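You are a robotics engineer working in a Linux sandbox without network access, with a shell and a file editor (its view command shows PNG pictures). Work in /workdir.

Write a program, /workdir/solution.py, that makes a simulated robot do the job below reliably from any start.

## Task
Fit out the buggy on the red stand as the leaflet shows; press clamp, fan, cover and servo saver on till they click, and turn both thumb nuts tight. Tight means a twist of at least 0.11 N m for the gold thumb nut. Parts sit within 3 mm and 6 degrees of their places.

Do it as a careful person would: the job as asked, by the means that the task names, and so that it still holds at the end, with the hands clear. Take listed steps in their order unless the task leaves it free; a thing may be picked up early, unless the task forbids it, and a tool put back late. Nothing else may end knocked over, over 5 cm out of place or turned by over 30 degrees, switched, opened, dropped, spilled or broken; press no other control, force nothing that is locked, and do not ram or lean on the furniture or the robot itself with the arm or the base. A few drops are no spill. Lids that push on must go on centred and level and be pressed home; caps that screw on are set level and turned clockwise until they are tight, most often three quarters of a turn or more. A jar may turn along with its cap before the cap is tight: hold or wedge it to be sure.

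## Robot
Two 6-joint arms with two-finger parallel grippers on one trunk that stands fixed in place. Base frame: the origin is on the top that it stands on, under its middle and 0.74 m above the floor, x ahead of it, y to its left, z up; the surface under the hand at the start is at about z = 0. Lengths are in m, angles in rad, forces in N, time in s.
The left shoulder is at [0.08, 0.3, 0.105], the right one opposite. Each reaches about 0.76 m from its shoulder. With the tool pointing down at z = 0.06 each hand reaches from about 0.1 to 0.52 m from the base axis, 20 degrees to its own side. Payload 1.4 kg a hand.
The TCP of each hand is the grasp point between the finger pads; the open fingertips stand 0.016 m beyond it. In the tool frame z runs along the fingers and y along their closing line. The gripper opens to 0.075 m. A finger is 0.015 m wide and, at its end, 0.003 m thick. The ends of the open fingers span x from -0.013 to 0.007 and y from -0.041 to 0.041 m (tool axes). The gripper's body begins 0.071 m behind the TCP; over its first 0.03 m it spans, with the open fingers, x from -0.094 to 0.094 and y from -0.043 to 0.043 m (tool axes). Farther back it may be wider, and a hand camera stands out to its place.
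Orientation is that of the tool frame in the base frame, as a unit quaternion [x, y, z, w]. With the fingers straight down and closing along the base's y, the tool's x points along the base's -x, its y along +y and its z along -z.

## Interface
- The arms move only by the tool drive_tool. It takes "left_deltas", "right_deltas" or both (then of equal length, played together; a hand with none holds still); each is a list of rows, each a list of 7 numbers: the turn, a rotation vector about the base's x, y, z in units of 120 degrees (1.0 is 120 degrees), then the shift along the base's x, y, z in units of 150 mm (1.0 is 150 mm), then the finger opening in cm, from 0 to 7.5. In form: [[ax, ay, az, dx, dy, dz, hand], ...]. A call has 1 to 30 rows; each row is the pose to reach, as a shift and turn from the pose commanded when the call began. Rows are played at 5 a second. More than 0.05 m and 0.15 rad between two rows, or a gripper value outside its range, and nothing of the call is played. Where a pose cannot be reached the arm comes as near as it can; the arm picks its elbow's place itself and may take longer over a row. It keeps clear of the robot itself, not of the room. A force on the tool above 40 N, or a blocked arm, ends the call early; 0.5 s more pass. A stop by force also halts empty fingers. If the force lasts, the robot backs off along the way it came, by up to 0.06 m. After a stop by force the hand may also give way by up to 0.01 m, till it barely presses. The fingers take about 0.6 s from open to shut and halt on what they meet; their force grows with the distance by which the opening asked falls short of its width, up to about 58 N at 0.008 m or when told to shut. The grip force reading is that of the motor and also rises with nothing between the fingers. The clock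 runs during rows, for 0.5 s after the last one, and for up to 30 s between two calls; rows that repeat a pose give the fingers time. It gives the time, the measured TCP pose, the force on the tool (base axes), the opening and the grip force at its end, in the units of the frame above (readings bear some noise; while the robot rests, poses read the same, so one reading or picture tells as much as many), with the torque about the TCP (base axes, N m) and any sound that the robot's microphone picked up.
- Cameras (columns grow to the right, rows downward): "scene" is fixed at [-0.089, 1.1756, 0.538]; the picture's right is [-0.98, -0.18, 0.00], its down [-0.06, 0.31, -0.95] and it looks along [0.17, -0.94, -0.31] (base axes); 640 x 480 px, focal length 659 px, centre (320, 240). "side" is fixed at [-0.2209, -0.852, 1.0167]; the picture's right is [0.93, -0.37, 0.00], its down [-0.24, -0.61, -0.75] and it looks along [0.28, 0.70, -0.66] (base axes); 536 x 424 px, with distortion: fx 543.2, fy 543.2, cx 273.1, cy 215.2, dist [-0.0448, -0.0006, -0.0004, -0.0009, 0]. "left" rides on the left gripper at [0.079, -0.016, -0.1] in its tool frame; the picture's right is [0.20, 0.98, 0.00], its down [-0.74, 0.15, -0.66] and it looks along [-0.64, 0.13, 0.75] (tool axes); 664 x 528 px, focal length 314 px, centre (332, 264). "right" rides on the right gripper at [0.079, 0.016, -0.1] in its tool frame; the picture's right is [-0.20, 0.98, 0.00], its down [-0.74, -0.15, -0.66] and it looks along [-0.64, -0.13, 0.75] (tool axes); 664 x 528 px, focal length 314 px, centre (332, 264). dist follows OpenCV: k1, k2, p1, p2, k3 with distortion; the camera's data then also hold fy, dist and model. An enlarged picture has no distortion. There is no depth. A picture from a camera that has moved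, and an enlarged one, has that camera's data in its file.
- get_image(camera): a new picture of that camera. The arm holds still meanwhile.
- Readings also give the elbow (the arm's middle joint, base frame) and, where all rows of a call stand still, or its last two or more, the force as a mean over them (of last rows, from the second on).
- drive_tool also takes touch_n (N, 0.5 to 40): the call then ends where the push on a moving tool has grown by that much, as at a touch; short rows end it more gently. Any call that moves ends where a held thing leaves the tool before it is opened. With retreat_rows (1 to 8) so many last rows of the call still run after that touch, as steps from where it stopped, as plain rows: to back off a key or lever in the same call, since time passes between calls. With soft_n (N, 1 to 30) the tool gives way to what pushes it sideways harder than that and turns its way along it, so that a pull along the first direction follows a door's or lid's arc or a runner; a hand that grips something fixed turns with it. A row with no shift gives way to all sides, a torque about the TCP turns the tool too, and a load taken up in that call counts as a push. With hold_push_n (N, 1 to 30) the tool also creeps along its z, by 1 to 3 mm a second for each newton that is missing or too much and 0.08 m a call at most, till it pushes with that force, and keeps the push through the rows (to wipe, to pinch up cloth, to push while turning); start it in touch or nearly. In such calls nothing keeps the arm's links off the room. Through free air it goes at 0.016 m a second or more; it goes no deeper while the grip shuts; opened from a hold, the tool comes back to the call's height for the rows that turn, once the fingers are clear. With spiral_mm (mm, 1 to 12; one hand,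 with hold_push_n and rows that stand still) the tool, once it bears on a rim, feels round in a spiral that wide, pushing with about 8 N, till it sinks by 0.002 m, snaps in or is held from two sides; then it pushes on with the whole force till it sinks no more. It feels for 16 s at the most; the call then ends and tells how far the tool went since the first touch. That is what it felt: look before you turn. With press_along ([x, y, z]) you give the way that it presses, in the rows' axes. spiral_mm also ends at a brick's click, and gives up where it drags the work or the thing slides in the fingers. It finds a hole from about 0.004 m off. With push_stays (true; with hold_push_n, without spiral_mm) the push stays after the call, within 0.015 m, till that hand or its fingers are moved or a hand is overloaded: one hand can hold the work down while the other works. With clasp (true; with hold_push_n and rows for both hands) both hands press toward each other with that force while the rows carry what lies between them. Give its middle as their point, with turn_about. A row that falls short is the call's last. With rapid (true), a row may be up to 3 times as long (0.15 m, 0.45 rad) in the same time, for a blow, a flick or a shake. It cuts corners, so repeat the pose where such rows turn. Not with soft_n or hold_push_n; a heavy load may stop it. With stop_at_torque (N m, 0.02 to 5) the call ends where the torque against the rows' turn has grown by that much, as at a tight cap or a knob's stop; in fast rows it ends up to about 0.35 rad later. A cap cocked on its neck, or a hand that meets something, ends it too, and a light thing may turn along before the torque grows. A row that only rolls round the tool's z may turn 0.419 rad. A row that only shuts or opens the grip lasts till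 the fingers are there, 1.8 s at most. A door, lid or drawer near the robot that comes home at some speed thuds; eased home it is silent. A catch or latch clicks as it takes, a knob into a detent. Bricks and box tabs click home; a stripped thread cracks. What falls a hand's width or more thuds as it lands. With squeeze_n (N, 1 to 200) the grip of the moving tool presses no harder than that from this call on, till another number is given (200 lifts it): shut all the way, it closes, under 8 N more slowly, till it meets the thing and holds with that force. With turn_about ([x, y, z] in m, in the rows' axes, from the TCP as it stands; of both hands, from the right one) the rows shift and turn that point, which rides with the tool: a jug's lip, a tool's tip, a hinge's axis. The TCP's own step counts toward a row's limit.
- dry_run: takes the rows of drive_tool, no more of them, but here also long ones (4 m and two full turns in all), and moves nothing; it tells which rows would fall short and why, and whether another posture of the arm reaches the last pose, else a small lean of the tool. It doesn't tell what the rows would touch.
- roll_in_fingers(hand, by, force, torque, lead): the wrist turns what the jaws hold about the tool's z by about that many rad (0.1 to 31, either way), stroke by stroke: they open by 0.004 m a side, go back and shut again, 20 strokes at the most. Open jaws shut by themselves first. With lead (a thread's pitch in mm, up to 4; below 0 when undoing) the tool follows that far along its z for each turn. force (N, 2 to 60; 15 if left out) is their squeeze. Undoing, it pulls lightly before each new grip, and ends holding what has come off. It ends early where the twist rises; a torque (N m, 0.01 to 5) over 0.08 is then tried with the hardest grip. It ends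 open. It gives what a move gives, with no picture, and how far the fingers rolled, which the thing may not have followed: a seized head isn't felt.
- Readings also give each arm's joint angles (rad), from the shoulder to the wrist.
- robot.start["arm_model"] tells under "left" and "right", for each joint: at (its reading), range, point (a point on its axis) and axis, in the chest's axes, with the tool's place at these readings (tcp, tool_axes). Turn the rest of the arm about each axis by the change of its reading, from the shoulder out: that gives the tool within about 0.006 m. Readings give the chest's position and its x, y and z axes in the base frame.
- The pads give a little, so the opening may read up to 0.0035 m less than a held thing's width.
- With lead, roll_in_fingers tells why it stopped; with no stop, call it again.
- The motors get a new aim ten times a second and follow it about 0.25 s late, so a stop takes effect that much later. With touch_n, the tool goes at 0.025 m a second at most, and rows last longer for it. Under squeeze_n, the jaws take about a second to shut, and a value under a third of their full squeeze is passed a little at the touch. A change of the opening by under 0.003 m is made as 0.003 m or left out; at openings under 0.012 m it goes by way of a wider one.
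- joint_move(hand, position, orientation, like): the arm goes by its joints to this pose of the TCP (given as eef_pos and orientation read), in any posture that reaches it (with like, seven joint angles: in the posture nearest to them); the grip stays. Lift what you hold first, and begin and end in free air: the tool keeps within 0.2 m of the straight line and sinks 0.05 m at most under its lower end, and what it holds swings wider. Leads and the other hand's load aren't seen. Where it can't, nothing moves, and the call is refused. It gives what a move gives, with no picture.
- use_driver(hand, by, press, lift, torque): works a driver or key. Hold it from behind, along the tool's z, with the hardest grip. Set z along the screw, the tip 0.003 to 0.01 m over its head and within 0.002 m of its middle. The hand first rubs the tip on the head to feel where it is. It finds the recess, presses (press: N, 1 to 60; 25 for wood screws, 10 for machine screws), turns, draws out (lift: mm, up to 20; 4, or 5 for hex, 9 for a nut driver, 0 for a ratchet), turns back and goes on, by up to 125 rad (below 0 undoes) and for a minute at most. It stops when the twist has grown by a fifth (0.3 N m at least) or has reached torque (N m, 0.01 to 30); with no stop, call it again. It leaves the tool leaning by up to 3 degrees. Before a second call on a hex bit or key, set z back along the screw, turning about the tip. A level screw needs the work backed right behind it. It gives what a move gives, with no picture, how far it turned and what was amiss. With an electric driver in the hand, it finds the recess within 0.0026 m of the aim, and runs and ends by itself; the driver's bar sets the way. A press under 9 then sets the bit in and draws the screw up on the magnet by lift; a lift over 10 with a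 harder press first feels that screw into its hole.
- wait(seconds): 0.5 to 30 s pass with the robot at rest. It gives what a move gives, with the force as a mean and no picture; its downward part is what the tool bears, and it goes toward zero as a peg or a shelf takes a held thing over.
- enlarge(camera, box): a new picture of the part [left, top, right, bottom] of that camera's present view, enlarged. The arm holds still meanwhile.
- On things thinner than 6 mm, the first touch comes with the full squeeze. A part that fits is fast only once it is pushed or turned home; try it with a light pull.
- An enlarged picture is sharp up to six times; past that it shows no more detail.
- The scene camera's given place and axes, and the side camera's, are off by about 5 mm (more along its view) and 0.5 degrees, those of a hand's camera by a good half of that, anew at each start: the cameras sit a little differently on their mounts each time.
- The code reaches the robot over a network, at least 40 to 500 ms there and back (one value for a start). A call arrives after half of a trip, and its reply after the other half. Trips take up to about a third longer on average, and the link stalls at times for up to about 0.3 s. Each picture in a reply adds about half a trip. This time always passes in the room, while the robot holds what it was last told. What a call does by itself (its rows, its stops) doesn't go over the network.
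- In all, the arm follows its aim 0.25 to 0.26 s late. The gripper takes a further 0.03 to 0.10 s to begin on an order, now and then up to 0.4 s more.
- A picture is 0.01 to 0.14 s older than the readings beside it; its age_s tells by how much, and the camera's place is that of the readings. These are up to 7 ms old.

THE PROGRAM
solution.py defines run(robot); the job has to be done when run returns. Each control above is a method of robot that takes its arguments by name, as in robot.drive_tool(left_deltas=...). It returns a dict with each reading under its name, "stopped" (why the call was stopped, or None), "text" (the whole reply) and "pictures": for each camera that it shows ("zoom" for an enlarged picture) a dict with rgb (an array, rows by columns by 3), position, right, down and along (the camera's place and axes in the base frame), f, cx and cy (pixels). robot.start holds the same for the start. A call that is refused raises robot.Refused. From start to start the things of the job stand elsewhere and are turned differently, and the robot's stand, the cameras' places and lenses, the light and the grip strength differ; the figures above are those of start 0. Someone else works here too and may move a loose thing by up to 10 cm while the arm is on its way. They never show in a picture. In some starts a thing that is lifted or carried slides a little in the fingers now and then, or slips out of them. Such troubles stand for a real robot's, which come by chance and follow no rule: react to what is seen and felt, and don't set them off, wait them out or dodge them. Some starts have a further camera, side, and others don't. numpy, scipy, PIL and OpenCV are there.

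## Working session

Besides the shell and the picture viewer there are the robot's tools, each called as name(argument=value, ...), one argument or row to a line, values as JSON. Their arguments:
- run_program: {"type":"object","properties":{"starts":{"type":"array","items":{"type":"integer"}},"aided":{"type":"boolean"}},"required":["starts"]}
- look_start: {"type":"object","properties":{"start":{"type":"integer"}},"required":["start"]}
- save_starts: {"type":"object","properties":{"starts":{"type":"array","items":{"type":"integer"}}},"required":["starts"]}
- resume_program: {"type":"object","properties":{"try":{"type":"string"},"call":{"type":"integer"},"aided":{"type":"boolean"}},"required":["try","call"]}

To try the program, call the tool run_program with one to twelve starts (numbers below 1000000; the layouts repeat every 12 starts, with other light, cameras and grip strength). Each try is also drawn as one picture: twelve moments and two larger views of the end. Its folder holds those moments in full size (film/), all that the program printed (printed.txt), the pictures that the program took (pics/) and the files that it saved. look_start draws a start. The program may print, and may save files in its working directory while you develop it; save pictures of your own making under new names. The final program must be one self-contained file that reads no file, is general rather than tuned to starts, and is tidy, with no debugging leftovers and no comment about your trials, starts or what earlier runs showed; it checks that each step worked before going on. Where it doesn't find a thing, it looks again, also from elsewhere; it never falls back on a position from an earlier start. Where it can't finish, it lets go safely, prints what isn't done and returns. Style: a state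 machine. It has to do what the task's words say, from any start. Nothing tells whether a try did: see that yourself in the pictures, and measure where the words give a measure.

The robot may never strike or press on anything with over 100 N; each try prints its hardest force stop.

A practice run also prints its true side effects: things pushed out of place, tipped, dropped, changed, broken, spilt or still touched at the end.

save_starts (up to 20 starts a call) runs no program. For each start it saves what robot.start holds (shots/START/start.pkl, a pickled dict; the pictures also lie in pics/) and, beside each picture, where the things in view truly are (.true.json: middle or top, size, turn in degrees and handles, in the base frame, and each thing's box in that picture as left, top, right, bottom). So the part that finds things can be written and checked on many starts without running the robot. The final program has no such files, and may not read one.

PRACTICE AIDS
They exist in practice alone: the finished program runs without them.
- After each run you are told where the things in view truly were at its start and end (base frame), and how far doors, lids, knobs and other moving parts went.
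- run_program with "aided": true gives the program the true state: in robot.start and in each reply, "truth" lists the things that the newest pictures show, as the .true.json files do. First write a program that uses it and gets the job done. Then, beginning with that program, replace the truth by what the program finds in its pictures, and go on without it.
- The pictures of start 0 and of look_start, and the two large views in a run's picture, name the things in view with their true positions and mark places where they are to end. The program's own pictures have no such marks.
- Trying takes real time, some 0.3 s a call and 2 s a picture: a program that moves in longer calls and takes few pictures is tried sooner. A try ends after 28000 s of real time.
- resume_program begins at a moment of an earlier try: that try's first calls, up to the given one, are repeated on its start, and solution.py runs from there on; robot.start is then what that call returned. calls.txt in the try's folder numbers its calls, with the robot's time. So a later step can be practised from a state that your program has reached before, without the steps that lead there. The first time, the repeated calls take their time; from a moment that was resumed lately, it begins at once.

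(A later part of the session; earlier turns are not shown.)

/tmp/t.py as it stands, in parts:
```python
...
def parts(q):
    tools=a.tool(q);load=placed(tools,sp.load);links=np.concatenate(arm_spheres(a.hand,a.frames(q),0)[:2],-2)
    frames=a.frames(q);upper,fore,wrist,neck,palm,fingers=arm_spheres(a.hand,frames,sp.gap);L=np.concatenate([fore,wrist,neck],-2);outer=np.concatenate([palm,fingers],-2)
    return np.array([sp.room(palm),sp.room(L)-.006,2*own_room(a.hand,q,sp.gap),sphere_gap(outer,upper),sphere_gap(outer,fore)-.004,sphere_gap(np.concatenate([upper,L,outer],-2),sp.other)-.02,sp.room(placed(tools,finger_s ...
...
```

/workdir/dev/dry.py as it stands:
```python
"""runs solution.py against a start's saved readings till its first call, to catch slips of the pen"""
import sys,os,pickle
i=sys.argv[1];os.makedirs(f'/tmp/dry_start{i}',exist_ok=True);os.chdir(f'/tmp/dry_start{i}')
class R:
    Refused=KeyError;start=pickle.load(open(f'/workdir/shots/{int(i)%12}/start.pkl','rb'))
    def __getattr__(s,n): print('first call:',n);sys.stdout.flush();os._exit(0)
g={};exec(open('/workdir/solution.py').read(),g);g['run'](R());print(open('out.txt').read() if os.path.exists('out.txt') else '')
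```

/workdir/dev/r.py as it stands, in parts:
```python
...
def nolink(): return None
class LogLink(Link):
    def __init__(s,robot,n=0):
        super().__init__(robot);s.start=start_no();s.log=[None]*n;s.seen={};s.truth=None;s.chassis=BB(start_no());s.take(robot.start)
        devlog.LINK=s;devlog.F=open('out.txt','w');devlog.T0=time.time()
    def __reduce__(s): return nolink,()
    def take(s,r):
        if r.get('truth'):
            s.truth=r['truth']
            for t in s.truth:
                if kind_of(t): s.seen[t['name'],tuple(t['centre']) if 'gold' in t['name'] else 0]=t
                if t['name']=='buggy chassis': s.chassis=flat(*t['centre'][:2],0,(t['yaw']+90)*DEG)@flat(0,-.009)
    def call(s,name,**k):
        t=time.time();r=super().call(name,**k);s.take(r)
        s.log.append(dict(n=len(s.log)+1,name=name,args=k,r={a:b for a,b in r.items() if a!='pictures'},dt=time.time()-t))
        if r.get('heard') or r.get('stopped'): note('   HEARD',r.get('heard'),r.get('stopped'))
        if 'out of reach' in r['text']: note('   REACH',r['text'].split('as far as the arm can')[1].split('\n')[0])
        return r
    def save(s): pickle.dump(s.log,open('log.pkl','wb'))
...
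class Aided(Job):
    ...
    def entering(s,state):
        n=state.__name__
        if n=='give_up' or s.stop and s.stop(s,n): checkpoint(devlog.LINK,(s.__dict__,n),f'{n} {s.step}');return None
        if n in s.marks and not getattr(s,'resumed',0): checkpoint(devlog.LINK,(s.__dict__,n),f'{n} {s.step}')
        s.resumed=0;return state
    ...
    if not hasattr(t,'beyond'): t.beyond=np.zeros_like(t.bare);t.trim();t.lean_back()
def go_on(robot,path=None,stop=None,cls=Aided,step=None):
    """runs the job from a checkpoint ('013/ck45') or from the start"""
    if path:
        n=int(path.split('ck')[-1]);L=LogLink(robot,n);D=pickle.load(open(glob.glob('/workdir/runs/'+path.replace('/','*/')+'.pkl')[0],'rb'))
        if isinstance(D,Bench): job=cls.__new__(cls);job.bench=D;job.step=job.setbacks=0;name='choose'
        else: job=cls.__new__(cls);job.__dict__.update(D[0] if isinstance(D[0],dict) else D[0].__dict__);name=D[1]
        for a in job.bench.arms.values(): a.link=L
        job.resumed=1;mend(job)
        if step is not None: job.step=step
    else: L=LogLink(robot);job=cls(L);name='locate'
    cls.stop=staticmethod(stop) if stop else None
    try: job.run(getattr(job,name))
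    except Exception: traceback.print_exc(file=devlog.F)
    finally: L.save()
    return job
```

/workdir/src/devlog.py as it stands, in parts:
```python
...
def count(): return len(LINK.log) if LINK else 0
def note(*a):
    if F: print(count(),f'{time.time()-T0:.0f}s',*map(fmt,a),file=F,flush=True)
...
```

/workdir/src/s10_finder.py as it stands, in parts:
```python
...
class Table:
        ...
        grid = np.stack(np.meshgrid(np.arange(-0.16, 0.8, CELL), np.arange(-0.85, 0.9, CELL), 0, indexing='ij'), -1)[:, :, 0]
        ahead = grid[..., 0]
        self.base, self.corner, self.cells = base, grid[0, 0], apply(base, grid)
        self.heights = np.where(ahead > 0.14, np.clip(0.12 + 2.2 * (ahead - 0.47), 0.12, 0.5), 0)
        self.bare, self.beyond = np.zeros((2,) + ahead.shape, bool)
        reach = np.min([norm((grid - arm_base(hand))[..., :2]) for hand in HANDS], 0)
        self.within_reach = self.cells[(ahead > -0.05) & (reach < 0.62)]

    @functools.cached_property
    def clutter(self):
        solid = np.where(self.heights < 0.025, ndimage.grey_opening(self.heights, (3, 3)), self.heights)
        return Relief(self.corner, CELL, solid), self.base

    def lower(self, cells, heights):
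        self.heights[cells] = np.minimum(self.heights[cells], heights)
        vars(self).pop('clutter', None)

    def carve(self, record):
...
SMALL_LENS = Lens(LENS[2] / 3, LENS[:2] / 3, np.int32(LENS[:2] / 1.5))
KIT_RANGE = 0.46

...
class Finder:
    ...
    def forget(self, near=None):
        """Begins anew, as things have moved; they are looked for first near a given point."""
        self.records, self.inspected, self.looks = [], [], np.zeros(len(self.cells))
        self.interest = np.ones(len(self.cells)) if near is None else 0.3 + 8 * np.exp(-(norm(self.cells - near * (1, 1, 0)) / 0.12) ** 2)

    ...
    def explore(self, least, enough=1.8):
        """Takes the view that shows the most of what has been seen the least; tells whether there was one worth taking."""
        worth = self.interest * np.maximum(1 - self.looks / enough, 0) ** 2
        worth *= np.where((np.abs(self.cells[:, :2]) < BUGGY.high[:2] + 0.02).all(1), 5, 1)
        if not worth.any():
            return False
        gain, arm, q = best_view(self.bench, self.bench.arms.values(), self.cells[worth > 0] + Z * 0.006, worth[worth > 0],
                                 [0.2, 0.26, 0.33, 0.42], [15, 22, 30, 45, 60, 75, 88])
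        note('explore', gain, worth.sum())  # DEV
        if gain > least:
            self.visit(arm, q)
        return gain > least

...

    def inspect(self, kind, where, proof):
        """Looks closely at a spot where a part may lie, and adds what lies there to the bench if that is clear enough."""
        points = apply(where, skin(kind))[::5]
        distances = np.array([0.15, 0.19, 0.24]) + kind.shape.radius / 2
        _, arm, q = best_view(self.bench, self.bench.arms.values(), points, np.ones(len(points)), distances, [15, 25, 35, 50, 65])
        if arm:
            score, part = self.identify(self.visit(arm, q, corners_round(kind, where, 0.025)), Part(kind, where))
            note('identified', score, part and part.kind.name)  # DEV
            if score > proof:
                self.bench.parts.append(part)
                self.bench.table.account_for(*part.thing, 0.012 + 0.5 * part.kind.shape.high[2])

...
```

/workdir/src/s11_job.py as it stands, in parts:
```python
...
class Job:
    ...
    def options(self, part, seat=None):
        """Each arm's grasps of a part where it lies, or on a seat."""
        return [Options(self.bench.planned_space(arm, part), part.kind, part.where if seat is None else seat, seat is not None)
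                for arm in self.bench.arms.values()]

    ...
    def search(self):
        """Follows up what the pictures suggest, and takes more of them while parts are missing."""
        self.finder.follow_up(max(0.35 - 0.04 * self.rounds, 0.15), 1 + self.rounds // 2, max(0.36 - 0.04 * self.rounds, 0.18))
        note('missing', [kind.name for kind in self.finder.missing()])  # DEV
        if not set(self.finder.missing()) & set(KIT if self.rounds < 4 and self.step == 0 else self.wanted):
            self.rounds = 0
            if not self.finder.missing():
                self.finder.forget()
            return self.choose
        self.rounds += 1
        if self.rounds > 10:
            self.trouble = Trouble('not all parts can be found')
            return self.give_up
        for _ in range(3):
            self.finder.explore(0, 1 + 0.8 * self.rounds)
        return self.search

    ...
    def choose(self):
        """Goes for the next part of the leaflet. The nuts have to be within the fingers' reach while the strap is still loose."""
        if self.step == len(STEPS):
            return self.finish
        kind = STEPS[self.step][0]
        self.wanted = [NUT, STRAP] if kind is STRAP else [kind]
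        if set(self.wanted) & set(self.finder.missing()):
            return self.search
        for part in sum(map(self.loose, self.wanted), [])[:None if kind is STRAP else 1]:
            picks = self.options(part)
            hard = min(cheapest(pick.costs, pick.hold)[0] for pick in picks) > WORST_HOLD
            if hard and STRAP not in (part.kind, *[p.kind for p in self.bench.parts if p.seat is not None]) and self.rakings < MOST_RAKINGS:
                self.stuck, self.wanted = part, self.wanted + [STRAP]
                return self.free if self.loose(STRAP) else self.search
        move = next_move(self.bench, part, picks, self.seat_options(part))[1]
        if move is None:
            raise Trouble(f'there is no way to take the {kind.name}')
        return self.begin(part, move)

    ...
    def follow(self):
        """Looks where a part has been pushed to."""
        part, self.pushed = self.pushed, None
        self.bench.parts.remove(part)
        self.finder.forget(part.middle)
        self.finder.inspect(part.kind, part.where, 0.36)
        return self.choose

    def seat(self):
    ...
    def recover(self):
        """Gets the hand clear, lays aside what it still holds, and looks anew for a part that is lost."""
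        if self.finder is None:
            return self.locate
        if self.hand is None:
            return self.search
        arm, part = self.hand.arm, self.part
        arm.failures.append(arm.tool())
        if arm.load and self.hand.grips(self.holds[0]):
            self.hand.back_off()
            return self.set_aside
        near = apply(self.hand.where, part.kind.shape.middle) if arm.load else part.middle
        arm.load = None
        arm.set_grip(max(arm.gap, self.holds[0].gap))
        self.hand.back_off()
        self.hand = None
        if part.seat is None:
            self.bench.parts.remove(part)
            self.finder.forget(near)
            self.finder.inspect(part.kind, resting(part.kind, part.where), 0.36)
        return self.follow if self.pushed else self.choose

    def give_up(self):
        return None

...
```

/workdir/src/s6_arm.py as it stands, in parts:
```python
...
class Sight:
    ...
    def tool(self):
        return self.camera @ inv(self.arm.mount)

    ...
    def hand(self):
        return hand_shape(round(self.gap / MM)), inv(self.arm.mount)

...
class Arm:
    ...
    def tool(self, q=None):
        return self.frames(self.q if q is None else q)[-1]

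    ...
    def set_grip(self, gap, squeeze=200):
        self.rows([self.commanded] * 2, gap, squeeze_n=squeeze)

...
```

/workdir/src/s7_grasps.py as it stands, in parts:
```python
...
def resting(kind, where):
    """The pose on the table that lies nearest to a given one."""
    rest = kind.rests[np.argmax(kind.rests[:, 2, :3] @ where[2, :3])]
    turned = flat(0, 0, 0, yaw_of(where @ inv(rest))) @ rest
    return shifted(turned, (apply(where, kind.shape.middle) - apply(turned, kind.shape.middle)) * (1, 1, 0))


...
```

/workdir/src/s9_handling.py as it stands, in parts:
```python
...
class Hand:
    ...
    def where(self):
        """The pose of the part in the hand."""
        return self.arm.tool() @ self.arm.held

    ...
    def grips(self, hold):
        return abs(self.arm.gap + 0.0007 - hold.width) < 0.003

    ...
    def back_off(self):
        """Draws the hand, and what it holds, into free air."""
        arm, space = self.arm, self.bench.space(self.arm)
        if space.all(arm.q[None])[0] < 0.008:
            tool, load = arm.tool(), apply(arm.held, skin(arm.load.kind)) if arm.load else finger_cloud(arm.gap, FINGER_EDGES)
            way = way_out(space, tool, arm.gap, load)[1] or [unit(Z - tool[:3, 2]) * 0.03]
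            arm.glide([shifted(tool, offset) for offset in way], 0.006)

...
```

```bash
cd /workdir && python - <<'E'
p='src/s10_finder.py';s=open(p).read()
def rep(a,b):
    global s
    assert s.count(a)==1,a
    s=s.replace(a,b)
rep("KIT_RANGE = 0.46","KIT_RANGE, PROOF = 0.46, 0.38")
rep('''    def inspect(self, kind, where, proof):
        """Looks closely at a spot where a part may lie, and adds what lies there to the bench if that is clear enough."""
''','''    def inspect(self, kind, where, proof=PROOF):
        """Looks closely at a spot where a part may lie, and adds what lies there to the bench if that is clear enough.

        Less than the full proof will do only under the buggy, where a part never shows as a whole.
        """
''')
rep("            if score > proof:\n","            if part and score > (proof if under_buggy(part.middle) else PROOF):\n")
rep("np.where((np.abs(self.cells[:, :2]) < BUGGY.high[:2] + 0.02).all(1), 5, 1)","np.where(under_buggy(self.cells), 5, 1)")
rep('''@functools.cache
def patterns(''','''def under_buggy(points):
    return (np.abs(points[..., :2]) < BUGGY.high[:2] + 0.02).all(-1)


@functools.cache
def patterns(''')
open(p,'w').write(s)
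p='src/s11_job.py';s=open(p).read()
rep("max(0.36 - 0.04 * self.rounds, 0.18)","max(PROOF - 0.04 * self.rounds, 0.18)")
rep("self.finder.inspect(part.kind, part.where, 0.36)","self.finder.inspect(part.kind, part.where)")
rep('''            picks = self.options(part)
            hard''','''            self.part, self.hand, picks = part, None, self.options(part)
            hard''')
a=s.index("        if self.hand is None:\n");b=s.index("    def give_up")
s=s[:a]+'''        hand, part = self.hand, self.part
        if hand:
            hand.arm.failures.append(hand.arm.tool())
            if hand.arm.load and hand.grips(self.holds[0]):
                hand.back_off()
                return self.set_aside
            if hand.arm.load:
                part.where = resting(part.kind, hand.where)
            hand.arm.load = None
            hand.arm.set_grip(max(hand.arm.gap, self.holds[0].gap))
            hand.back_off()
        self.hand, self.part = None, None
        if part and part.seat is None:
            self.look_for(part)
        return self.follow if self.pushed else self.choose

'''+s[b:]
rep('''        self.bench.parts.remove(part)
        self.finder.forget(part.middle)
        self.finder.inspect(part.kind, part.where)
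        return self.choose
''','''        self.look_for(part)
        return self.choose

    def look_for(self, part):
        self.bench.parts.remove(part)
        self.finder.forget(part.middle)
        self.finder.inspect(part.kind, part.where)
''')
open(p,'w').write(s)
p='dev/r.py';s=open(p).read()
rep("        t=time.time();r=super().call(name,**k);s.take(r)\n","        if time.time()-devlog.T0>s.limit: raise TimeoutError('dev limit')\n        t=time.time();r=super().call(name,**k);s.take(r)\n")
rep("class LogLink(Link):\n","class LogLink(Link):\n    limit=1500\n")
rep("def go_on(robot,path=None,stop=None,cls=Aided,step=None):\n","def go_on(robot,path=None,stop=None,cls=Aided,step=None,limit=1500,troubles=6,profile=False):\n")
rep("    cls.stop=staticmethod(stop) if stop else None\n","""    cls.stop=staticmethod(stop) if stop else None;L.limit=limit;job.troubles=troubles;cv2.setNumThreads(1)
    if profile:
        import cProfile;pr=cProfile.Profile();pr.enable()
""")
rep("    finally: L.save()\n","""    finally:
        L.save();note('END cpu',time.process_time(),'step',job.step)
        if profile: pr.dump_stats('prof.bin')
""")
rep("        if n=='give_up' or","        s.troubles-=n=='recover'\n        if n=='give_up' or s.troubles<0 or n=='search' and s.rounds>6 or")
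open(p,'w').write(s)
E
cat > solution.py <<'E'
import sys;sys.path.insert(0,'/workdir/dev')
from r import *
def run(robot): go_on(robot,limit=1500,profile=True)
E
python dev/dry.py 46; rm -rf runs/036*/pics runs/036*/film
```

```text
first call: drive_tool
```

run_program(
  starts=[46,47],
  aided=true,
)

```text
start 46: the program ran to its end; ended at 1875 s after 821 calls; force stops 0; side effects: buggy strap is still touched; picture: runs/037_start46/film.png
truly, at the start (base frame, m): silver buggy motor middle [0.412, -0.019, 0.018], turned 138.0 degrees; orange speed controller middle [0.307, 0.222, 0.012], turned 135.0 degrees; purple receiver middle [0.121, 0.122, 0.008], turned 110.0 degrees; red banded servo middle [0.146, 0.234, 0.021], turned -151.0 degrees; long stick pack middle [0.186, -0.159, 0.012], turned -15.0 degrees; blue battery strap middle [0.191, -0.226, 0.007], turned 1.0 degrees; red finned motor clamp middle [0.39, -0.151, 0.013], turned 117.0 degrees; black cooling fan middle [0.352, 0.289, 0.006], turned 177.0 degrees; clear receiver cover middle [0.116, -0.006, 0.01], turned -91.0 degrees; white servo saver middle [0.178, 0.024, 0.006], turned -27.0 degrees; gold thumb nut middle [0.298, 0.284, 0.006], turned 53.0 degrees; gold thumb nut middle [0.364, -0.3, 0.006], turned 135.0 degrees; club address label middle [0.45, -0.358, 0.075], turned -90.0 degrees; label feeder middle [0.476, -0.358, 0.038], turned -90.0 degrees; front right buggy wheel middle [0.357, 0.175, 0.062], turned to -0.0 degrees (shut 0.0, open 360.0); boxed shocks middle [0.292, -0.32, 0.011], turned -90.0 degrees
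truly, at the end (base frame, m): silver buggy motor middle [0.303, -0.023, 0.066], turned -1.0 degrees; orange speed controller middle [0.301, 0.028, 0.055], turned 90.0 degrees; purple receiver middle [0.301, 0.076, 0.051], turned -90.0 degrees; red banded servo middle [0.302, 0.121, 0.064], turned -90.0 degrees; long stick pack middle [0.232, 0.045, 0.055], turned -90.0 degrees; blue battery strap middle [0.235, 0.061, 0.087], turned 90.0 degrees; red finned motor clamp middle [0.301, -0.023, 0.08], turned -90.0 degrees; black cooling fan middle [0.301, 0.028, 0.069], turned 90.0 degrees; clear receiver cover middle [0.302, 0.076, 0.053], turned -90.0 degrees; white servo saver middle [0.292, 0.129, 0.086], turned -89.0 degrees; gold thumb nut middle [0.298, 0.284, 0.006], turned 53.0 degrees; gold thumb nut middle [0.364, -0.3, 0.006], turned 135.0 degrees; buggy chassis middle [0.27, 0.054, 0.076], turned -90.0 degrees; front left buggy wheel middle [0.183, 0.175, 0.062], turned to -0.0 degrees (shut 0.0, open 360.0); rear left buggy wheel middle [0.183, -0.085, 0.062], turned to -0.0 degrees (shut 0.0, open 360.0); front right buggy wheel middle [0.357, 0.175, 0.062], turned to -0.0 degrees (shut 0.0, open 360.0)
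truly, parts that move: front right buggy wheel turns from 0 (shut) to 360 (open) degrees: -0 at the start, -0 to -0 on the way, -0 at the end; front left buggy wheel turns from 0 (shut) to 360 (open) degrees: -0 at the start, -0 to -0 on the way, -0 at the end; rear right buggy wheel turns from 0 (shut) to 360 (open) degrees: -0 at the start, -0 to -0 on the way, -0 at the end; rear left buggy wheel turns from 0 (shut) to 360 (open) degrees: -0 at the start, -0 to -0 on the way, -0 at the end; brown spares carton left bottom flap turns from 90 (shut) to 0 (open) degrees: 0 at the start, 0 to 0 on the way, 0 at the end; brown spares carton left wall turns from 90 (shut) to 0 (open) degrees: 2 at the start, 2 to 2 on the way, 2 at the end; brown spares carton front bottom flap turns from 90 (shut) to 0 (open) degrees: 0 at the start, 0 to 0 on the way, 0 at the end

start 47: the program ran to its end; ended at 1873 s after 861 calls; force stops 0; side effects: buggy is still touched; buggy pack is still touched; picture: runs/037_start47/film.png
truly, at the start (base frame, m): silver buggy motor middle [0.269, -0.157, 0.018], turned -8.0 degrees; orange speed controller middle [0.31, -0.077, 0.012], turned 32.0 degrees; purple receiver middle [0.428, 0.025, 0.008], turned 163.0 degrees; red banded servo middle [0.185, 0.246, 0.021], turned -100.0 degrees; long stick pack middle [0.117, -0.137, 0.012], turned -33.0 degrees; blue battery strap middle [0.368, -0.269, 0.007], turned 89.0 degrees; red finned motor clamp middle [0.448, -0.23, 0.013], turned 95.0 degrees; black cooling fan middle [0.272, 0.206, 0.006], turned -175.0 degrees; clear receiver cover middle [0.162, 0.324, 0.01], turned -164.0 degrees; white servo saver middle [0.37, -0.011, 0.006], turned 55.0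 degrees; gold thumb nut middle [0.378, 0.317, 0.006], turned -20.0 degrees; gold thumb nut middle [0.384, -0.087, 0.006], turned 109.0 degrees; club address label middle [0.45, -0.358, 0.075], turned -90.0 degrees; label feeder middle [0.476, -0.358, 0.038], turned -90.0 degrees; front right buggy wheel middle [0.357, 0.175, 0.062], turned to -0.0 degrees (shut 0.0, open 360.0); boxed shocks middle [0.292, -0.32, 0.011], turned -90.0 degrees
truly, at the end (base frame, m): silver buggy motor middle [0.304, -0.023, 0.063], turned 1.0 degrees; orange speed controller middle [0.301, 0.028, 0.055], turned -90.0 degrees; purple receiver middle [0.302, 0.076, 0.051], turned -89.0 degrees; red banded servo middle [0.302, 0.121, 0.064], turned -90.0 degrees; long stick pack middle [0.237, 0.045, 0.057], turned -90.0 degrees; blue battery strap middle [0.044, 0.136, 0.007], turned 150.0 degrees; red finned motor clamp middle [0.3, -0.023, 0.077], turned 90.0 degrees; black cooling fan middle [0.301, 0.028, 0.069], turned -180.0 degrees; clear receiver cover middle [0.302, 0.076, 0.053], turned 90.0 degrees; white servo saver middle [0.293, 0.129, 0.086], turned -96.0 degrees; gold thumb nut middle [0.378, 0.317, 0.006], turned -20.0 degrees; gold thumb nut middle [0.384, -0.087, 0.006], turned 109.0 degrees; buggy chassis middle [0.27, 0.054, 0.076], turned -90.0 degrees; rear left buggy wheel middle [0.183, -0.085, 0.062], turned to 0.0 degrees (shut 0.0, open 360.0); front left buggy wheel middle [0.183, 0.175, 0.062], turned to 0.0 degrees (shut 0.0, open 360.0); rear right buggy wheel middle [0.357, -0.085, 0.062], turned to 0.0 degrees (shut 0.0, open 360.0)
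truly, parts that move: front right buggy wheel turns from 0 (shut) to 360 (open) degrees: -0 at the start, -0 to -0 on the way, 0 at the end; front left buggy wheel turns from 0 (shut) to 360 (open) degrees: -0 at the start, -0 to -0 on the way, 0 at the end; rear right buggy wheel turns from 0 (shut) to 360 (open) degrees: -0 at the start, -0 to -0 on the way, 0 at the end; rear left buggy wheel turns from 0 (shut) to 360 (open) degrees: -0 at the start, -0 to -0 on the way, 0 at the end; brown spares carton left bottom flap turns from 90 (shut) to 0 (open) degrees: 0 at the start, 0 to 0 on the way, 0 at the end; brown spares carton left wall turns from 90 (shut) to 0 (open) degrees: 2 at the start, 2 to 2 on the way, 2 at the end; brown spares carton front bottom flap turns from 90 (shut) to 0 (open) degrees: 0 at the start, 0 to 0 on the way, 0 at the end
```

```bash
cd /workdir; for s in 46 47; do echo == $s; grep -E "MOVE|TROUBLE|missing|rake |Error|FINISH|END|HEARD" runs/037_start$s/out.txt | cut -c1-120; done; python - <<'E'
import pstats
s=pstats.Stats('runs/037_start46/prof.bin');s.add('runs/037_start47/prof.bin')
import io
for key in ('cumulative','tottime'):
    rows=sorted(s.stats.items(),key=lambda kv:-kv[1][3 if key=='cumulative' else 2])[:48 if key=='cumulative' else 24]
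    print(key,'; '.join(f"{k[2][:22]}:{k[1]} n{v[0]} {v[3 if key=='cumulative' else 2]:.0f}" for k,v in rows))
E
```

```text
== 46
115 259s missing ['pack']
137 351s missing ['pack']
162 452s missing ['pack']
180 539s missing ['pack']
213 683s missing []
214 692s MOVE motor right 0.63 0 > 1.89 0 seat 0 tip [0 0 13.0] w 36.0
240 728s MOVE clamp right 5.2 42.0 > 1.07 25.0 [-263.8 70.7 22.2] 0 tip [-5.0 0 3.5] w 43.8
262 765s MOVE clamp left 1.58 36.0 > 1.58 36.0 [172.7 268.9 4.0] 0 tip [0 0 3.5] w 43.8
284 789s MOVE clamp left 0.04 6.0 > 0.8 6.0 seat 0 tip [0 0 25.0] w 25.8
352 868s MOVE speed controller left 2.15 30.0 > 1.65 30.0 [175.0 265.0 0] 0 tip [11.0 0 5.0] w 34.0
371 889s MOVE speed controller left 0 0 > 0 0 seat 0 tip [0 0 9.0] w 34.0
402 938s MOVE fan left 0 0 > 0 0 seat 0 tip [0 0 5.0] w 28.0
437 968s    HEARD snap None
444 976s MOVE receiver left 0 0 > 0 0 seat 0 tip [0 0 7.0] w 24.0
471 1004s MOVE cover right 0.18 12.0 > 0.88 12.0 seat 0 tip [0 0 7.0] w 45.6
496 1028s    HEARD snap None
503 1045s rake servo [-124.9 188.2 20.5] 18.8
503 1045s MOVE strap right 0.15 0 > 0.16 0 [-300.0 -160.0 0] 0 tip [0 0 5.0] w 11.5
526 1082s rake servo [-124.9 188.2 20.5] 16.3
526 1082s MOVE strap left 0.18 12.0 > 16.1 12.0 [-95.1 299.8 3.0] [-13.2 -49.3 0] tip [0 0 5.0] w 11.5
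562 1161s rake servo [-124.6 151.4 20.5] 3.6
562 1161s MOVE strap left 0.18 12.0 > 3.4 12.0 [-69.1 247.7 3.0] [-38.0 -65.8 0] tip [0 0 5.0] w 11.5
597 1211s MOVE servo left 0.13 0 > 0 0 seat 0 tip [0 0 18.0] w 20.0
624 1242s MOVE servo saver right 0.2 6.0 > 0.16 6.0 [-150.0 15.0 0] 0 tip [0 0 3] w 15.0
648 1264s MOVE servo saver left 0 0 > 0 0 seat 0 tip [0 0 3] w 15.0
672 1295s    HEARD snap None
679 1314s MOVE pack right 1.05 6.0 > 0.65 6.0 [25.0 -235.0 0] 0 tip [0 -12.0 9.0] w 47.0
700 1338s MOVE pack right 0.06 6.0 > 0.2 6.0 seat 0 tip [0 0 9.0] w 47.0
734 1382s MOVE strap left 0.29 0 > 0 0 seat 0 tip [0 0 5.0] w 11.5
    if time.time()-devlog.T0>s.limit: raise TimeoutError('dev limit')
TimeoutError: dev limit
821 1501s END cpu 642.4 step 9
== 47
129 294s missing ['motor']
139 325s missing []
140 336s MOVE motor right 0.34 6.0 > 2.27 6.0 seat 0 tip [0 0 13.0] w 36.0
163 361s MOVE clamp right 0.26 6.0 > 0.04 6.0 [-137.0 -20.9 12.9] 0 tip [0 0 3.5] w 43.8
182 388s MOVE clamp left 1.58 36.0 > 1.58 36.0 [-204.2 66.5 4.0] 0 tip [0 0 3.5] w 43.8
204 410s MOVE clamp left 0.04 6.0 > 0.8 6.0 seat 0 tip [0 0 25.0] w 25.8
228 430s    HEARD snap None
235 470s rake speed controller [40.9 -121.3 11.4] 14.4
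235 470s MOVE strap right 2.66 24.0 > 11.8 24.0 [79.8 -197.3 3.0] [-141.0 0 0] tip [0 -13.0 5.0] w 11.5
246 486s TROUBLE the fingers did not close on the strap as they should
251 529s rake speed controller [40.9 -121.3 11.4] 14.8
251 529s MOVE strap right 0 0 > 0 0 [125.0 -285.0 0] 0 tip [0 0 5.0] w 11.5
268 585s rake speed controller [40.9 -121.3 11.4] 13.2
268 585s MOVE strap right 1.37 24.0 > 11.8 24.0 [79.8 -197.3 3.0] [-141.0 0 0] tip [0 -13.0 5.0] w 11.5
276 597s TROUBLE the fingers did not close on the strap as they should
281 636s rake speed controller [40.9 -121.3 11.4] 13.6
281 636s MOVE strap right 1.8 24.0 > 11.8 24.0 [79.8 -197.3 3.0] [-141.0 0 0] tip [0 -13.0 5.0] w 11.5
290 649s TROUBLE the fingers did not close on the strap as they should
295 690s rake speed controller [40.9 -121.3 11.4] 14.0
295 690s MOVE strap right 2.2 24.0 > 11.8 24.0 [79.8 -197.3 3.0] [-141.0 0 0] tip [0 -13.0 5.0] w 11.5
306 703s TROUBLE the fingers did not close on the strap as they should
311 746s rake speed controller [40.9 -121.3 11.4] 14.4
311 746s MOVE strap right 2.64 24.0 > 11.8 24.0 [79.8 -197.3 3.0] [-141.0 0 0] tip [0 -13.0 5.0] w 11.5
321 760s TROUBLE the fingers did not close on the strap as they should
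326 799s rake speed controller [40.9 -121.3 11.4] 14.8
326 799s MOVE strap right 3.1 24.0 > 11.8 24.0 [79.8 -197.3 3.0] [-141.0 0 0] tip [0 -13.0 5.0] w 11.5
364 883s rake speed controller [-80.9 -115.2 11.4] 5.2
364 883s MOVE strap right 0.18 12.0 > 5.0 12.0 [-22.0 -217.2 3.0] [-25.5 44.2 0] tip [0 0 5.0] w 11.5
396 946s MOVE speed controller right 0.58 6.0 > 0.04 6.0 [-150.0 -35.0 0] 0 tip [0 0 9.0] w 34.0
412 961s MOVE speed controller left 0 0 > 0 0 seat 0 tip [0 0 9.0] w 34.0
444 1000s MOVE fan left 2.06 24.0 > 1.15 24.0 [25.0 240.0 0] 0 tip [0 9.0 5.0] w 28.0
465 1017s MOVE fan left 0 0 > 0 0 seat 0 tip [0 0 5.0] w 28.0
495 1045s    HEARD snap None
502 1052s MOVE receiver left 0.04 6.0 > 0.2 6.0 seat 0 tip [0 0 7.0] w 24.0
533 1088s MOVE cover left 1.73 30.0 > 1.65 30.0 [0 290.0 0] 0 tip [0 11.0 7.0] w 45.6
551 1103s MOVE cover left 0 0 > 0 0 seat 0 tip [0 0 7.0] w 45.6
579 1134s    HEARD snap None
586 1145s MOVE servo left 1 0 > 1 0 [25.0 240.0 0] 0 tip [0 0 23.0] w 54.0
605 1163s MOVE servo left 0 0 > 0 0 seat 0 tip [0 0 18.0] w 20.0
635 1194s MOVE servo saver left 0.04 6.0 > 0.2 6.0 seat 0 tip [0 0 3] w 15.0
764 1380s TROUBLE the servo saver does not go into its place
777 1397s MOVE servo saver left 0 0 > 0 0 seat 0 tip [0 0 3] w 15.0
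813 1437s    HEARD snap None
820 1447s MOVE pack right 0.12 6.0 > 0.2 6.0 seat 0 tip [0 0 9.0] w 47.0
    if time.time()-devlog.T0>s.limit: raise TimeoutError('dev limit')
TimeoutError: dev limit
861 1501s END cpu 627.2 step 8
cumulative run:18 n2 3002; call:34 n1684 1721; call:33 n1682 1720; call:63 n1682 1720; _answer:45 n1682 1716; nap:21 n10500 1706; <built-in method selec:0 n10500 1706; rows:166 n1217 1451; play:189 n1130 1410; follow:202 n932 1305; travel:59 n210 722; move:64 n255 722; seat:170 n20 715; seat:166 n20 715; search:70 n7 683; glide:211 n669 676; inspect:240 n55 626; follow_up:229 n7 587; carry:29 n467 537; visit:198 n102 490; take:135 n42 399; take:40 n42 399; go:26 n84 370; __init__:213 n5481 346; __init__:283 n1258 341; cast:178 n5481 335; cast:120 n21883 322; all:92 n22556 314; distance_to:7 n165623 303; next_move:395 n44 295; explore:205 n47 279; free:108 n11 269; rake_move:516 n11 267; cheapest:226 n548 266; hold:248 n1037 263; exact:250 n741 263; way_out:176 n1323 260; fit_part:88 n266 254; body:76 n27955 249; approach:156 n20 245; identify:255 n55 238; slip_on:189 n7 237; look:253 n254 230; picture:248 n379 229; staged_move:352 n27 191; work_out:512 n236 189; __init__:473 n236 189; put_down:140 n18 188
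tottime <built-in method selec:0 n10500 1706; cast:120 n21883 197; <method 'reduce' of 'n:0 n10032549 123; <built-in method numpy:0 n798092 87; distance_to:7 n165623 84; sphere_gap:29 n143232 59; apply:48 n4414112 55; <built-in method scipy:0 n474793 52; <built-in method scipy:0 n189 31; distance:70 n474524 29; pose:32 n4133050 22; norm:2623 n2912724 21; best_shift:324 n1024 19; rot:20 n2290398 18; project:21 n669618 17; link_frames:136 n372229 16; linspace:26 n526552 15; __getitem__:344 n538783 12; _clip:98 n628003 11; _broadcast_shape:413 n4149473 10; pick:30 n35521 10; gravity_torques:48 n161526 10; turn:55 n330744 10; <method 'argmax' of 'n:0 n54391 10
```

```bash
cd /workdir; awk '$1>=214 && $1<=240 || $1>=284 && $1<=352' runs/037_start46/out.txt | cut -c1-140
```

```text
214 684s CHECKPOINT choose 0
214 692s MOVE motor right 0.63 0 > 1.89 0 seat 0 tip [0 0 13.0] w 36.0
217 699s part motor 0.5 622 [0.37 -0.55 -0.8] [0.37 0.41 0.26]
217 699s    truth motor at [142.0 -64.0 18.0] yaw 138.0 tilt 0 | error [1.15 -0.75 -0.76] 0.2
224 704s grip [2.06 -0.23 -0.13] 34.9 36.0 57.5 [0.9 1.2 0]
225 705s lifted 34.9 [-1.3 -2.3 -3.1] [0.75 -2.47 -5.6]
226 705s CHECKPOINT seat 0
228 710s load motor 0.86 526 [0.09 -0.07 0.41] [0 -0.26 -0.15]
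231 713s load motor 0.91 526 [-0.08 0.04 0.04] [-0.05 -0.08 0.06]
231 714s buggy right 0.82 1065 [0.14 -1.6 -0.27 -8.1 3.2 -5.9]
231 714s    truth motor at [32.0 -66.0 92.0] yaw 0 tilt 1 | error [0.43 0.15 -1.11] -0.04
234 716s laid [-1.33 0.2 4.7 -0.02 0.03 0.15] [1.8 2.1 0.4]
239 720s buggy right 0.77 1258 [0.55 -1.51 -0.61 -6.4 3.7 -4.8]
239 720s part motor 0.69 434 [-0.56 -1.46 -0.16] [-0.04 -0.42 -0.01]
239 720s    truth motor at [32.0 -69.0 66.0] yaw -1 tilt 8 | error [0.91 -0.45 -3.6] 0.99
240 721s CHECKPOINT choose 1
240 728s MOVE clamp right 5.2 42.0 > 1.07 25.0 [-263.8 70.7 22.2] 0 tip [-5.0 0 3.5] w 43.8
284 788s CHECKPOINT choose 1
284 789s MOVE clamp left 0.04 6.0 > 0.8 6.0 seat 0 tip [0 0 25.0] w 25.8
286 792s part clamp 0.92 408 [-1.84 3.9 -0.28] [0.17 0.06 -0.16]
286 792s    truth clamp at [174.0 269.0 17.0] yaw 120.0 tilt 0 | error [-0.04 0 -0.28] -0.04
289 794s grip [0.32 -0.43 -0.06] 25.0 25.8 57.4 [-1.2 0.1 0.8]
290 795s lifted 25.0 [-0.7 0.7 -1.8] [-1.1 -0.48 -3.4]
291 796s CHECKPOINT seat 1
293 801s load clamp 0.91 329 [-1.02 -0.12 -0.52] [0.12 0.16 0.48]
296 804s load clamp 0.94 313 [-0.03 0 -0.01] [0.02 -0.08 -0]
296 805s buggy left 0.8 976 [-0.05 -0.14 0.18 -2.36 -2.42 1.41]
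296 805s    truth clamp at [28.0 -66.0 103.0] yaw 0 tilt 0 | error [0.38 -0.71 -0.74] -0.16
305 812s laid [1.19 -0.61 3.7 -0.68 -0.43 0.01] [0.3 -1.4 5.4]
306 813s press 9 [-0.87 -0.41 -1.36 0.12 0.14 -0.12] [0.4 0.8 9.3]
307 813s press 15 [-0.27 0.28 -1.95 0.16 0.17 0.01] [-0.4 1.2 11.6]
308 814s press 21 [-0.68 -0.06 -2.54 0.2 0.34 -0.01] [-0.5 0.8 14.3]
309 815s press 27 [-0.93 -0.04 -3.6 0.17 0.67 0.07] [0.8 0.7 21.2]
310 816s press 33 [-3.7 0.22 -6.1 0.72 1.05 -0.22] [0.9 -0.5 27.8]
311 818s press 39 [-2.87 1.18 -10.3 0.92 1.31 0.11] [0.5 1.2 29.9]
312 820s press 45 [-3.6 0.57 -11.5 0.94 1.49 -0.07] [3.1 -1.1 38.2]
314 823s pull [-0.13 0.12 4.2 -0.04 -0.03 0] [-0.3 -0.7 -1.1]
317 825s load clamp 0.9 316 [-0.03 -0.27 -0.16] [0.45 0.05 -0.36]
317 826s buggy left 0.82 967 [0.13 -0.15 -0.09 -2.15 -1.16 -0.8]
317 826s    truth clamp at [31.0 -67.0 105.0] yaw 1 tilt 1 | error [-0.54 -0.35 -0.43] -0.51
322 830s laid [-0.05 -0.45 4.2 -0.62 -0.5 -0.25] [1.6 0.3 3.5]
323 831s press 9 [-0.11 0.61 -1.55 0.11 0.27 -0.02] [-0.8 1.6 6.1]
324 832s press 15 [-0.87 0.03 -1.89 0.16 0.31 -0.15] [0.5 0.6 11.0]
325 833s press 21 [-1.09 -0.17 -2.72 0.22 0.33 -0.09] [0.3 0.8 15.1]
326 834s press 27 [-0.26 0.82 -3.8 0.28 0.5 0.01] [-0.5 0.6 19.6]
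327 835s press 33 [-2.74 0.99 -7.7 0.8 0.82 -0.28] [0 1.8 26.5]
328 836s press 39 [-1.81 1.87 -10.6 0.83 1.03 -0.03] [1.3 -1 29.9]
329 837s press 45 [-3.2 0.81 -11.7 0.88 1.23 -0.29] [1.5 0.1 36.7]
331 840s pull [-1.24 0.19 3.2 0.14 -0 -0.16] [-0.3 0.5 -1.6]
334 842s load clamp 0.92 306 [0.02 -0.05 -0.07] [0.26 0.01 -0.06]
334 843s buggy left 0.83 943 [-0.38 -0.23 -0.41 -3.0 -0.3 -0.07]
334 843s    truth clamp at [29.0 -67.0 106.0] yaw 0 tilt 0 | error [0.21 -0.77 -0.21] -0.31
336 846s laid [0.22 0.16 4.9 -0.41 -0.27 0.17] [0.9 -2.7 2.8]
337 847s press 9 [-0.93 -0.13 -1.15 0.08 0.15 -0.21] [1.9 -2.2 8.5]
338 848s press 15 [-1.4 -0.43 -2.07 0.21 0.25 -0.06] [0.6 -0.8 11.5]
339 849s press 21 [-0.7 0.25 -2.94 0.26 0.48 0.03] [0.1 0.4 14.0]
340 850s press 27 [-1.14 -0.2 -4.1 0.3 0.53 -0.16] [0.1 1.2 20.1]
341 851s press 33 [-2.43 0.39 -6.1 0.32 0.67 -0.11] [1.9 -0.6 25.7]
342 853s press 39 [-1.93 1.52 -11.0 0.96 1.25 -0.02] [0.4 1.3 30.5]
343 855s press 45 [-3.6 -0.09 -11.6 0.8 1.18 -0.34] [3.9 -2.1 35.6]
345 857s pull [-0.15 0.9 1.62 0.05 0.17 0.11] [-1.8 2.6 -1.7]
351 861s buggy left 0.82 997 [0.6 0.42 -0.01 -0.28 -3.1 0.72]
351 861s part clamp 0.69 379 [0.93 -1.32 -0.18] [-1.58 2.24 0.92]
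351 861s    truth clamp at [31.0 -68.0 80.0] yaw 0 tilt 4 | error [0.59 -0.84 -3.7] 0.89
352 862s CHECKPOINT choose 2
352 868s MOVE speed controller left 2.15 30.0 > 1.65 30.0 [175.0 265.0 0] 0 tip [11.0 0 5.0] w 34.0
```

```bash
cd /workdir && awk '$1>=235 && $1<=246 || $1>=268 && $1<=276|| $1>=326 && $1<=336' runs/037_start47/out.txt | grep -v "buggy \|CHECK" | cut -c1-140; echo; awk '$1>=635 && $1<=705 || $1>=777' runs/037_start47/out.txt | grep -v "CHECK\|File\|^ " | cut -c1-130
```

```text
235 470s rake speed controller [40.9 -121.3 11.4] 14.4
235 470s MOVE strap right 2.66 24.0 > 11.8 24.0 [79.8 -197.3 3.0] [-141.0 0 0] tip [0 -13.0 5.0] w 11.5
238 482s part strap 0.97 534 [0.2 1.63 -0.39] [0.1 -0.02 0.1]
238 482s    truth strap at [98.0 -314.0 7.0] yaw 179.0 tilt 0 | error [1.04 1.86 -0.39] 0.31
243 484s grip [0.06 0.18 -0.12] 18.7 11.5 49.7 [0.7 0.4 2.4]
246 486s TROUBLE the fingers did not close on the strap as they should
268 585s rake speed controller [40.9 -121.3 11.4] 13.2
268 585s MOVE strap right 1.37 24.0 > 11.8 24.0 [79.8 -197.3 3.0] [-141.0 0 0] tip [0 -13.0 5.0] w 11.5
270 594s part strap 0.97 543 [-1.23 -0.53 -0.6] [-0 -0.1 -0.03]
270 594s    truth strap at [124.0 -285.0 7.0] yaw 100.0 tilt 0 | error [-0.29 -0.77 -0.6] -0.12
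273 596s grip [0.34 -0.5 -0.06] 18.7 11.5 49.5 [0.8 -1.1 3.4]
276 597s TROUBLE the fingers did not close on the strap as they should
326 799s rake speed controller [40.9 -121.3 11.4] 14.8
326 799s MOVE strap right 3.1 24.0 > 11.8 24.0 [79.8 -197.3 3.0] [-141.0 0 0] tip [0 -13.0 5.0] w 11.5
328 809s part strap 0.96 497 [-0.5 1.14 -0.83] [-0 -0.06 0.47]
328 809s    truth strap at [125.0 -288.0 7.0] yaw 101.0 tilt 0 | error [-0.19 -0.06 -0.83] 0.51
335 812s grip [-1.1 0.7 -0.15] 10.9 11.5 49.6 [2.4 1.2 0]
336 813s lifted 10.9 [-0.2 0 -2] [0.74 -0.07 0.07]

635 1194s MOVE servo saver left 0.04 6.0 > 0.2 6.0 seat 0 tip [0 0 3] w 15.0
637 1196s part servo saver 0.92 347 [0.78 -1.61 0.42] [-0.01 0.04 0.4]
637 1196s    truth servo saver at [100.0 -56.0 6.0] yaw 145.0 tilt 0 | error [-0.29 -1.88 0.42] 0.27
643 1199s grip [0.01 -0.27 -1.21] 13.6 15.0 50.0 [-1.9 1.1 0.8]
644 1200s lifted 13.6 [-1.7 1.9 -0.9] [-0.51 0.95 -4.6]
647 1207s load servo saver 0.52 280 [-0.77 -0.15 -0.49] [-0.18 0.67 1.35]
650 1212s load servo saver 0.62 276 [0.42 -0.02 -0.53] [-0.09 0.4 -0.1]
650 1213s buggy left 0.67 1077 [0.43 0.28 -0.08 -0.76 -0.04 5.3]
650 1213s    truth servo saver at [22.0 82.0 97.0] yaw 0 tilt 1 | error [-0.27 1.19 1.46] -0.28
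650 1213s part servo 0.93 394 [-0.17 -0.51 -0.48] [-0.14 -0.01 -0.21]
650 1213s    truth servo at [31.0 76.0 64.0] yaw 0 tilt 0 | error [0.43 -0.78 -1.04] -0.13
653 1217s hop [-0.05 -0.05 0] [-0.79 0.75 1.99 0.13 0.19 0.1] [0.1 -1.2 5.6]
654 1218s sunk [-1.49 0.04 1.79 -0.35 -0.29 -0.12] [1.6 -1.1 5.3]
656 1220s hop [0.11 -0.48 0] [-0.72 0.24 1.78 0.01 0.12 0.06] [-0.7 2.7 1.3]
657 1221s sunk [-0.95 -0.01 1.74 -0.01 0.1 -0.01] [0.9 -0.3 6.0]
659 1223s hop [0.42 -0.47 0] [-0.1 0.42 2.13 0.02 0.13 0.1] [0.1 -1.1 5.0]
660 1224s sunk [-0.37 -0.02 2.11 0.01 0.11 -0] [2 -1.2 6.2]
662 1226s hop [0.28 -0.88 0] [-0.1 0.69 2.01 -0.08 0.03 0.02] [0.7 -2.4 4.4]
663 1227s sunk [-0.77 -0.07 1.88 -0.02 -0.04 -0.13] [1.6 -0.9 7.6]
665 1229s hop [0.23 -1 0] [-0.19 0.69 1.92 0.05 0.13 0.18] [1.5 -1.6 2.3]
666 1230s sunk [-0.24 0.55 1.83 -0.36 -0.23 0.17] [0.7 -0.7 5.9]
668 1233s hop [0.05 -1.16 0] [-0.4 -0.24 2.15 0.39 0.38 0] [0.8 -1.5 4.4]
669 1234s sunk [-0.32 0.1 1.97 -0.17 -0.18 0.03] [1.5 -1.6 6.5]
671 1236s hop [0.43 -1.04 0] [-0.73 -0.7 2.08 0.12 0.15 -0.29] [1.6 -0.2 3.2]
672 1237s sunk [-0.68 -0.68 1.95 0.06 0.09 -0.3] [1.4 -1.5 7.3]
674 1240s hop [1.05 -0.62 0] [-0.04 0.62 1.99 0.08 0.15 0.32] [1.6 -2 4.8]
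675 1241s sunk [-0.4 0.27 1.86 -0.14 -0.07 0.21] [0.8 -2.3 6.4]
677 1245s hop [1.11 -0.79 0] [-0.69 0.12 2.08 0.48 0.57 -0.01] [1.1 -1.3 3.2]
678 1246s sunk [-0.78 -0.01 1.84 -0.15 -0.03 -0.05] [0.2 -1.1 5.3]
680 1249s hop [1.11 -0.79 0] [0.29 0.56 2.16 0.03 0.33 -0.1] [0.5 -0.8 4.4]
681 1250s sunk [-0.37 -0.17 2.18 -0.07 -0.01 -0.41] [1.7 -0.6 5.0]
683 1253s hop [1.07 -0.96 0] [-0.21 0.87 1.95 0.09 0.17 0.2] [-0.4 -0.5 3.9]
684 1254s sunk [-0.44 0.7 1.8 -0.09 -0.09 0.09] [1.9 -1.7 5.6]
686 1257s hop [1.07 -0.96 0] [-0.86 -0.66 2.35 0.6 0.4 -0.22] [1.2 0 4.3]
687 1258s sunk [-1.23 -0.59 1.97 -0.12 -0.13 -0.2] [1.6 -1.7 5.7]
689 1262s hop [1.07 -0.96 0] [-0.45 0.41 2.11 0.3 0.26 -0.01] [0.6 -1.8 3.9]
690 1263s sunk [-0.84 0.09 1.97 -0.1 -0.12 -0.06] [0.9 -1.4 6.0]
692 1267s hop [1.23 -0.96 0] [-0.41 -0.39 1.97 0.42 0.53 -0.15] [0.5 0.3 3.9]
693 1267s sunk [-0.77 -0.56 1.91 -0.36 -0.25 -0.26] [1.6 -0.7 6.7]
694 1268s pull [1.17 0.62 5.1 0.12 -0.28 0.19] [2.6 -1.6 0.1]
697 1273s load servo saver 0.62 280 [0.28 -0.04 -0.53] [0.01 0.13 0.29]
697 1275s buggy left 0.66 1086 [-1.26 0.89 -0.44 8.0 3.2 1.89]
697 1275s    truth servo saver at [22.0 82.0 95.0] yaw 0 tilt 1 | error [0.42 1.22 1.58] -0.33
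697 1275s part servo 0.93 351 [0.55 -0.13 -0.32] [-0.19 0.05 0.31]
697 1275s    truth servo at [32.0 76.0 64.0] yaw 0 tilt 0 | error [-0 -0.84 -1.36] 0.18
699 1279s hop [-0.05 -0.05 0] [-0.96 0.27 2.53 0.13 0.02 0.09] [0.9 -0.7 5.5]
701 1281s hop [0.23 -0.42 0] [-0.5 1.22 2.26 0.05 0.19 0.29] [0.9 -1.8 7.2]
702 1282s sunk [-0.94 0.54 2.54 -0.16 -0.19 0.03] [1.2 -0.8 7.5]
704 1285s hop [0.22 -0.59 0] [-0.08 0.04 2.62 0.28 0.22 -0.22] [0.5 0.1 4.9]
777 1397s MOVE servo saver left 0 0 > 0 0 seat 0 tip [0 0 3] w 15.0
779 1400s part servo saver 1 335 [0.64 -2.42 0.28] [0.06 0.04 0.35]
779 1400s    truth servo saver at [154.0 46.0 6.0] yaw -19.0 tilt 0 | error [0.31 -0.21 0.29] -0.49
786 1403s grip [0.11 2.13 2.06] 13.9 15.0 49.4 [-0.8 0.4 -0.3]
787 1404s lifted 13.9 [0.2 -0.4 -1.1] [0.03 0.33 -2.72]
790 1407s load servo saver 0.73 150 [-0.36 -0.29 1.49] [0.14 18.6 -0.43]
793 1412s load servo saver 0.63 173 [-0.87 0.09 0.09] [0.08 -8.8 2.22]
793 1412s buggy left 0.8 542 [-0.44 -0.73 -0.64 0.2 -0.72 -1.45]
793 1412s    truth servo saver at [22.0 84.0 102.0] yaw -9.0 tilt 17 | error [0.25 2.09 -1.97] 6.6
793 1413s part servo 0.87 318 [0.32 1.32 0.47] [0.06 0.1 0.32]
793 1413s    truth servo at [32.0 76.0 64.0] yaw 0 tilt 0 | error [0.33 0.26 -1.14] 0.33
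796 1416s hop [-0.05 -0.05 0] [-0.72 0.55 2.73 0.11 -0.03 -0.41] [0.1 -0.4 4.3]
798 1419s hop [0.11 -0.48 0] [-0.26 0.82 2.67 0.04 -0.16 0.4] [0.3 -1.4 2.2]
800 1421s hop [0.14 -0.7 0] [-0.43 -1.61 2.48 0.19 -0.24 -0.33] [1.1 -0.6 6.3]
801 1422s sunk [-0.02 -1.26 2.21 0.03 -0.14 -0.22] [0.5 -0.7 9.3]
803 1424s hop [0.54 -0.34 0] [0.22 -1.21 2.46 0.05 0.04 -0.01] [1.4 0.7 4.8]
804 1425s sunk [0.18 -1.18 2.33 0.04 0.03 -0] [2 -0.8 8.2]
806 1428s hop [0.89 0.23 0] [0.31 0.51 2.24 0 -0.04 -0.02] [2.6 -1.4 2.7]
807 1429s sunk [0.55 0.05 0.53 -0.1 -0.15 0.06] [0.1 0.3 4.1]
808 1430s press 9 [-0.44 0.72 -0.97 0.29 0.06 -0.07] [1.5 0.3 6.8]
809 1431s press 15 [-0.24 1.41 -1.48 0.38 0.03 -0] [1.1 -1.7 12.2]
810 1432s press 21 [-0.69 1.59 -1.89 0.39 0.06 -0.03] [1 -1.3 17.0]
811 1433s press 27 [-1.67 2.25 -3.2 0.58 0.1 -0.06] [0.6 0.1 20.9]
812 1435s press 33 [-2.35 3.8 -7.6 1.28 0.92 -0.12] [0.6 1 25.4]
813 1437s    HEARD snap None
813 1437s press 39 [-3.1 3.5 -8.7 1.37 1.05 -0.16] [1.2 0.5 28.8]
819 1444s buggy left 0.76 742 [-0.15 0.85 -0.25 2.98 6.0 2.49]
819 1444s part servo saver 0.98 224 [0.07 -0.85 0.23] [0.02 0.32 -5.1]
819 1444s    truth servo saver at [23.0 84.0 86.0] yaw -6.0 tilt 0 | error [-0.14 -0.39 1.23] 0.92
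820 1447s MOVE pack right 0.12 6.0 > 0.2 6.0 seat 0 tip [0 0 9.0] w 47.0
823 1453s part pack 0.69 869 [0.35 -0.71 -0.26] [-0.02 -0.42 0.1]
823 1453s    truth pack at [-153.0 -182.0 12.0] yaw 57.0 tilt 0 | error [0.36 -1.29 -0.26] 0.12
828 1456s grip [-0.24 -0.15 0.87] 45.9 47.0 50.0 [0.4 0.2 1.2]
829 1456s lifted 45.9 [-0.4 0.2 -4.9] [0.6 1.09 -0.56]
831 1469s off after travel [4.1 -8.2 33.8 -16.5 1.69 -2.51]
834 1471s load pack 0.88 730 [-0.75 1.16 0.07] [1.28 -0.35 -0.11]
837 1474s load pack 0.86 712 [0.27 0.02 -0.29] [0.18 0.26 -0.17]
837 1476s buggy right 0.85 522 [0.04 0.4 -0.59 4.7 3.8 -2.35]
837 1476s    truth pack at [-34.0 0 69.0] yaw 0 tilt 1 | error [-0.66 -0.59 0.38] 0.26
844 1481s rim [-2.79 2.6 6.8 -0.01 -0.18 0.12] [1.1 2 0.6]
845 1482s dip [-4.3 5.0 6.6 2.61 3.9 -0.2] [2.3 4.7 1.5]
846 1484s slid [1.76 1.4 6.0 2.41 3.3 -0.09] [-2.5 3.3 -1.9]
847 1486s level [1.71 -0.41 5.3 0.51 -0.44 -0.07] [-2.7 -1.1 0.9]
848 1487s down [-1.44 1.36 4.7 0.56 -0.08 0.02] [0 -2 4.9]
849 1488s pull [-0.11 0.26 4.4 -0.05 0.09 0.13] [-0.2 -1.3 -4.0]
852 1490s load pack 0.85 689 [-0.46 -0.04 -0.11] [0.56 -2.59 -0.29]
852 1491s buggy right 0.84 511 [-0.1 -0.16 -0.46 3.5 2.31 -1.15]
852 1492s    truth pack at [-34.0 2 69.0] yaw 0 tilt 3 | error [-0.81 -1.17 0.1] -0.05
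857 1496s rim [-3.2 2.43 5.9 -0.1 -0.08 0.06] [0.5 0.8 0.8]
858 1497s dip [-3.7 3.3 6.1 2.29 3.7 0] [1.1 2.7 0.8]
859 1498s slid [1.38 -0.92 5.8 2.13 3.4 -0.26] [-0.5 2.8 -0.9]
860 1500s level [2.89 -1.33 2.28 -0.16 -0.99 -0.11] [-1.2 3.1 1.9]
861 1501s down [-0.49 -0.02 2.16 -0.07 -0.56 0.17] [-1.6 -2.4 3.5]
Traceback (most recent call last):
TimeoutError: dev limit
861 1501s END cpu 627.2 step 8
```

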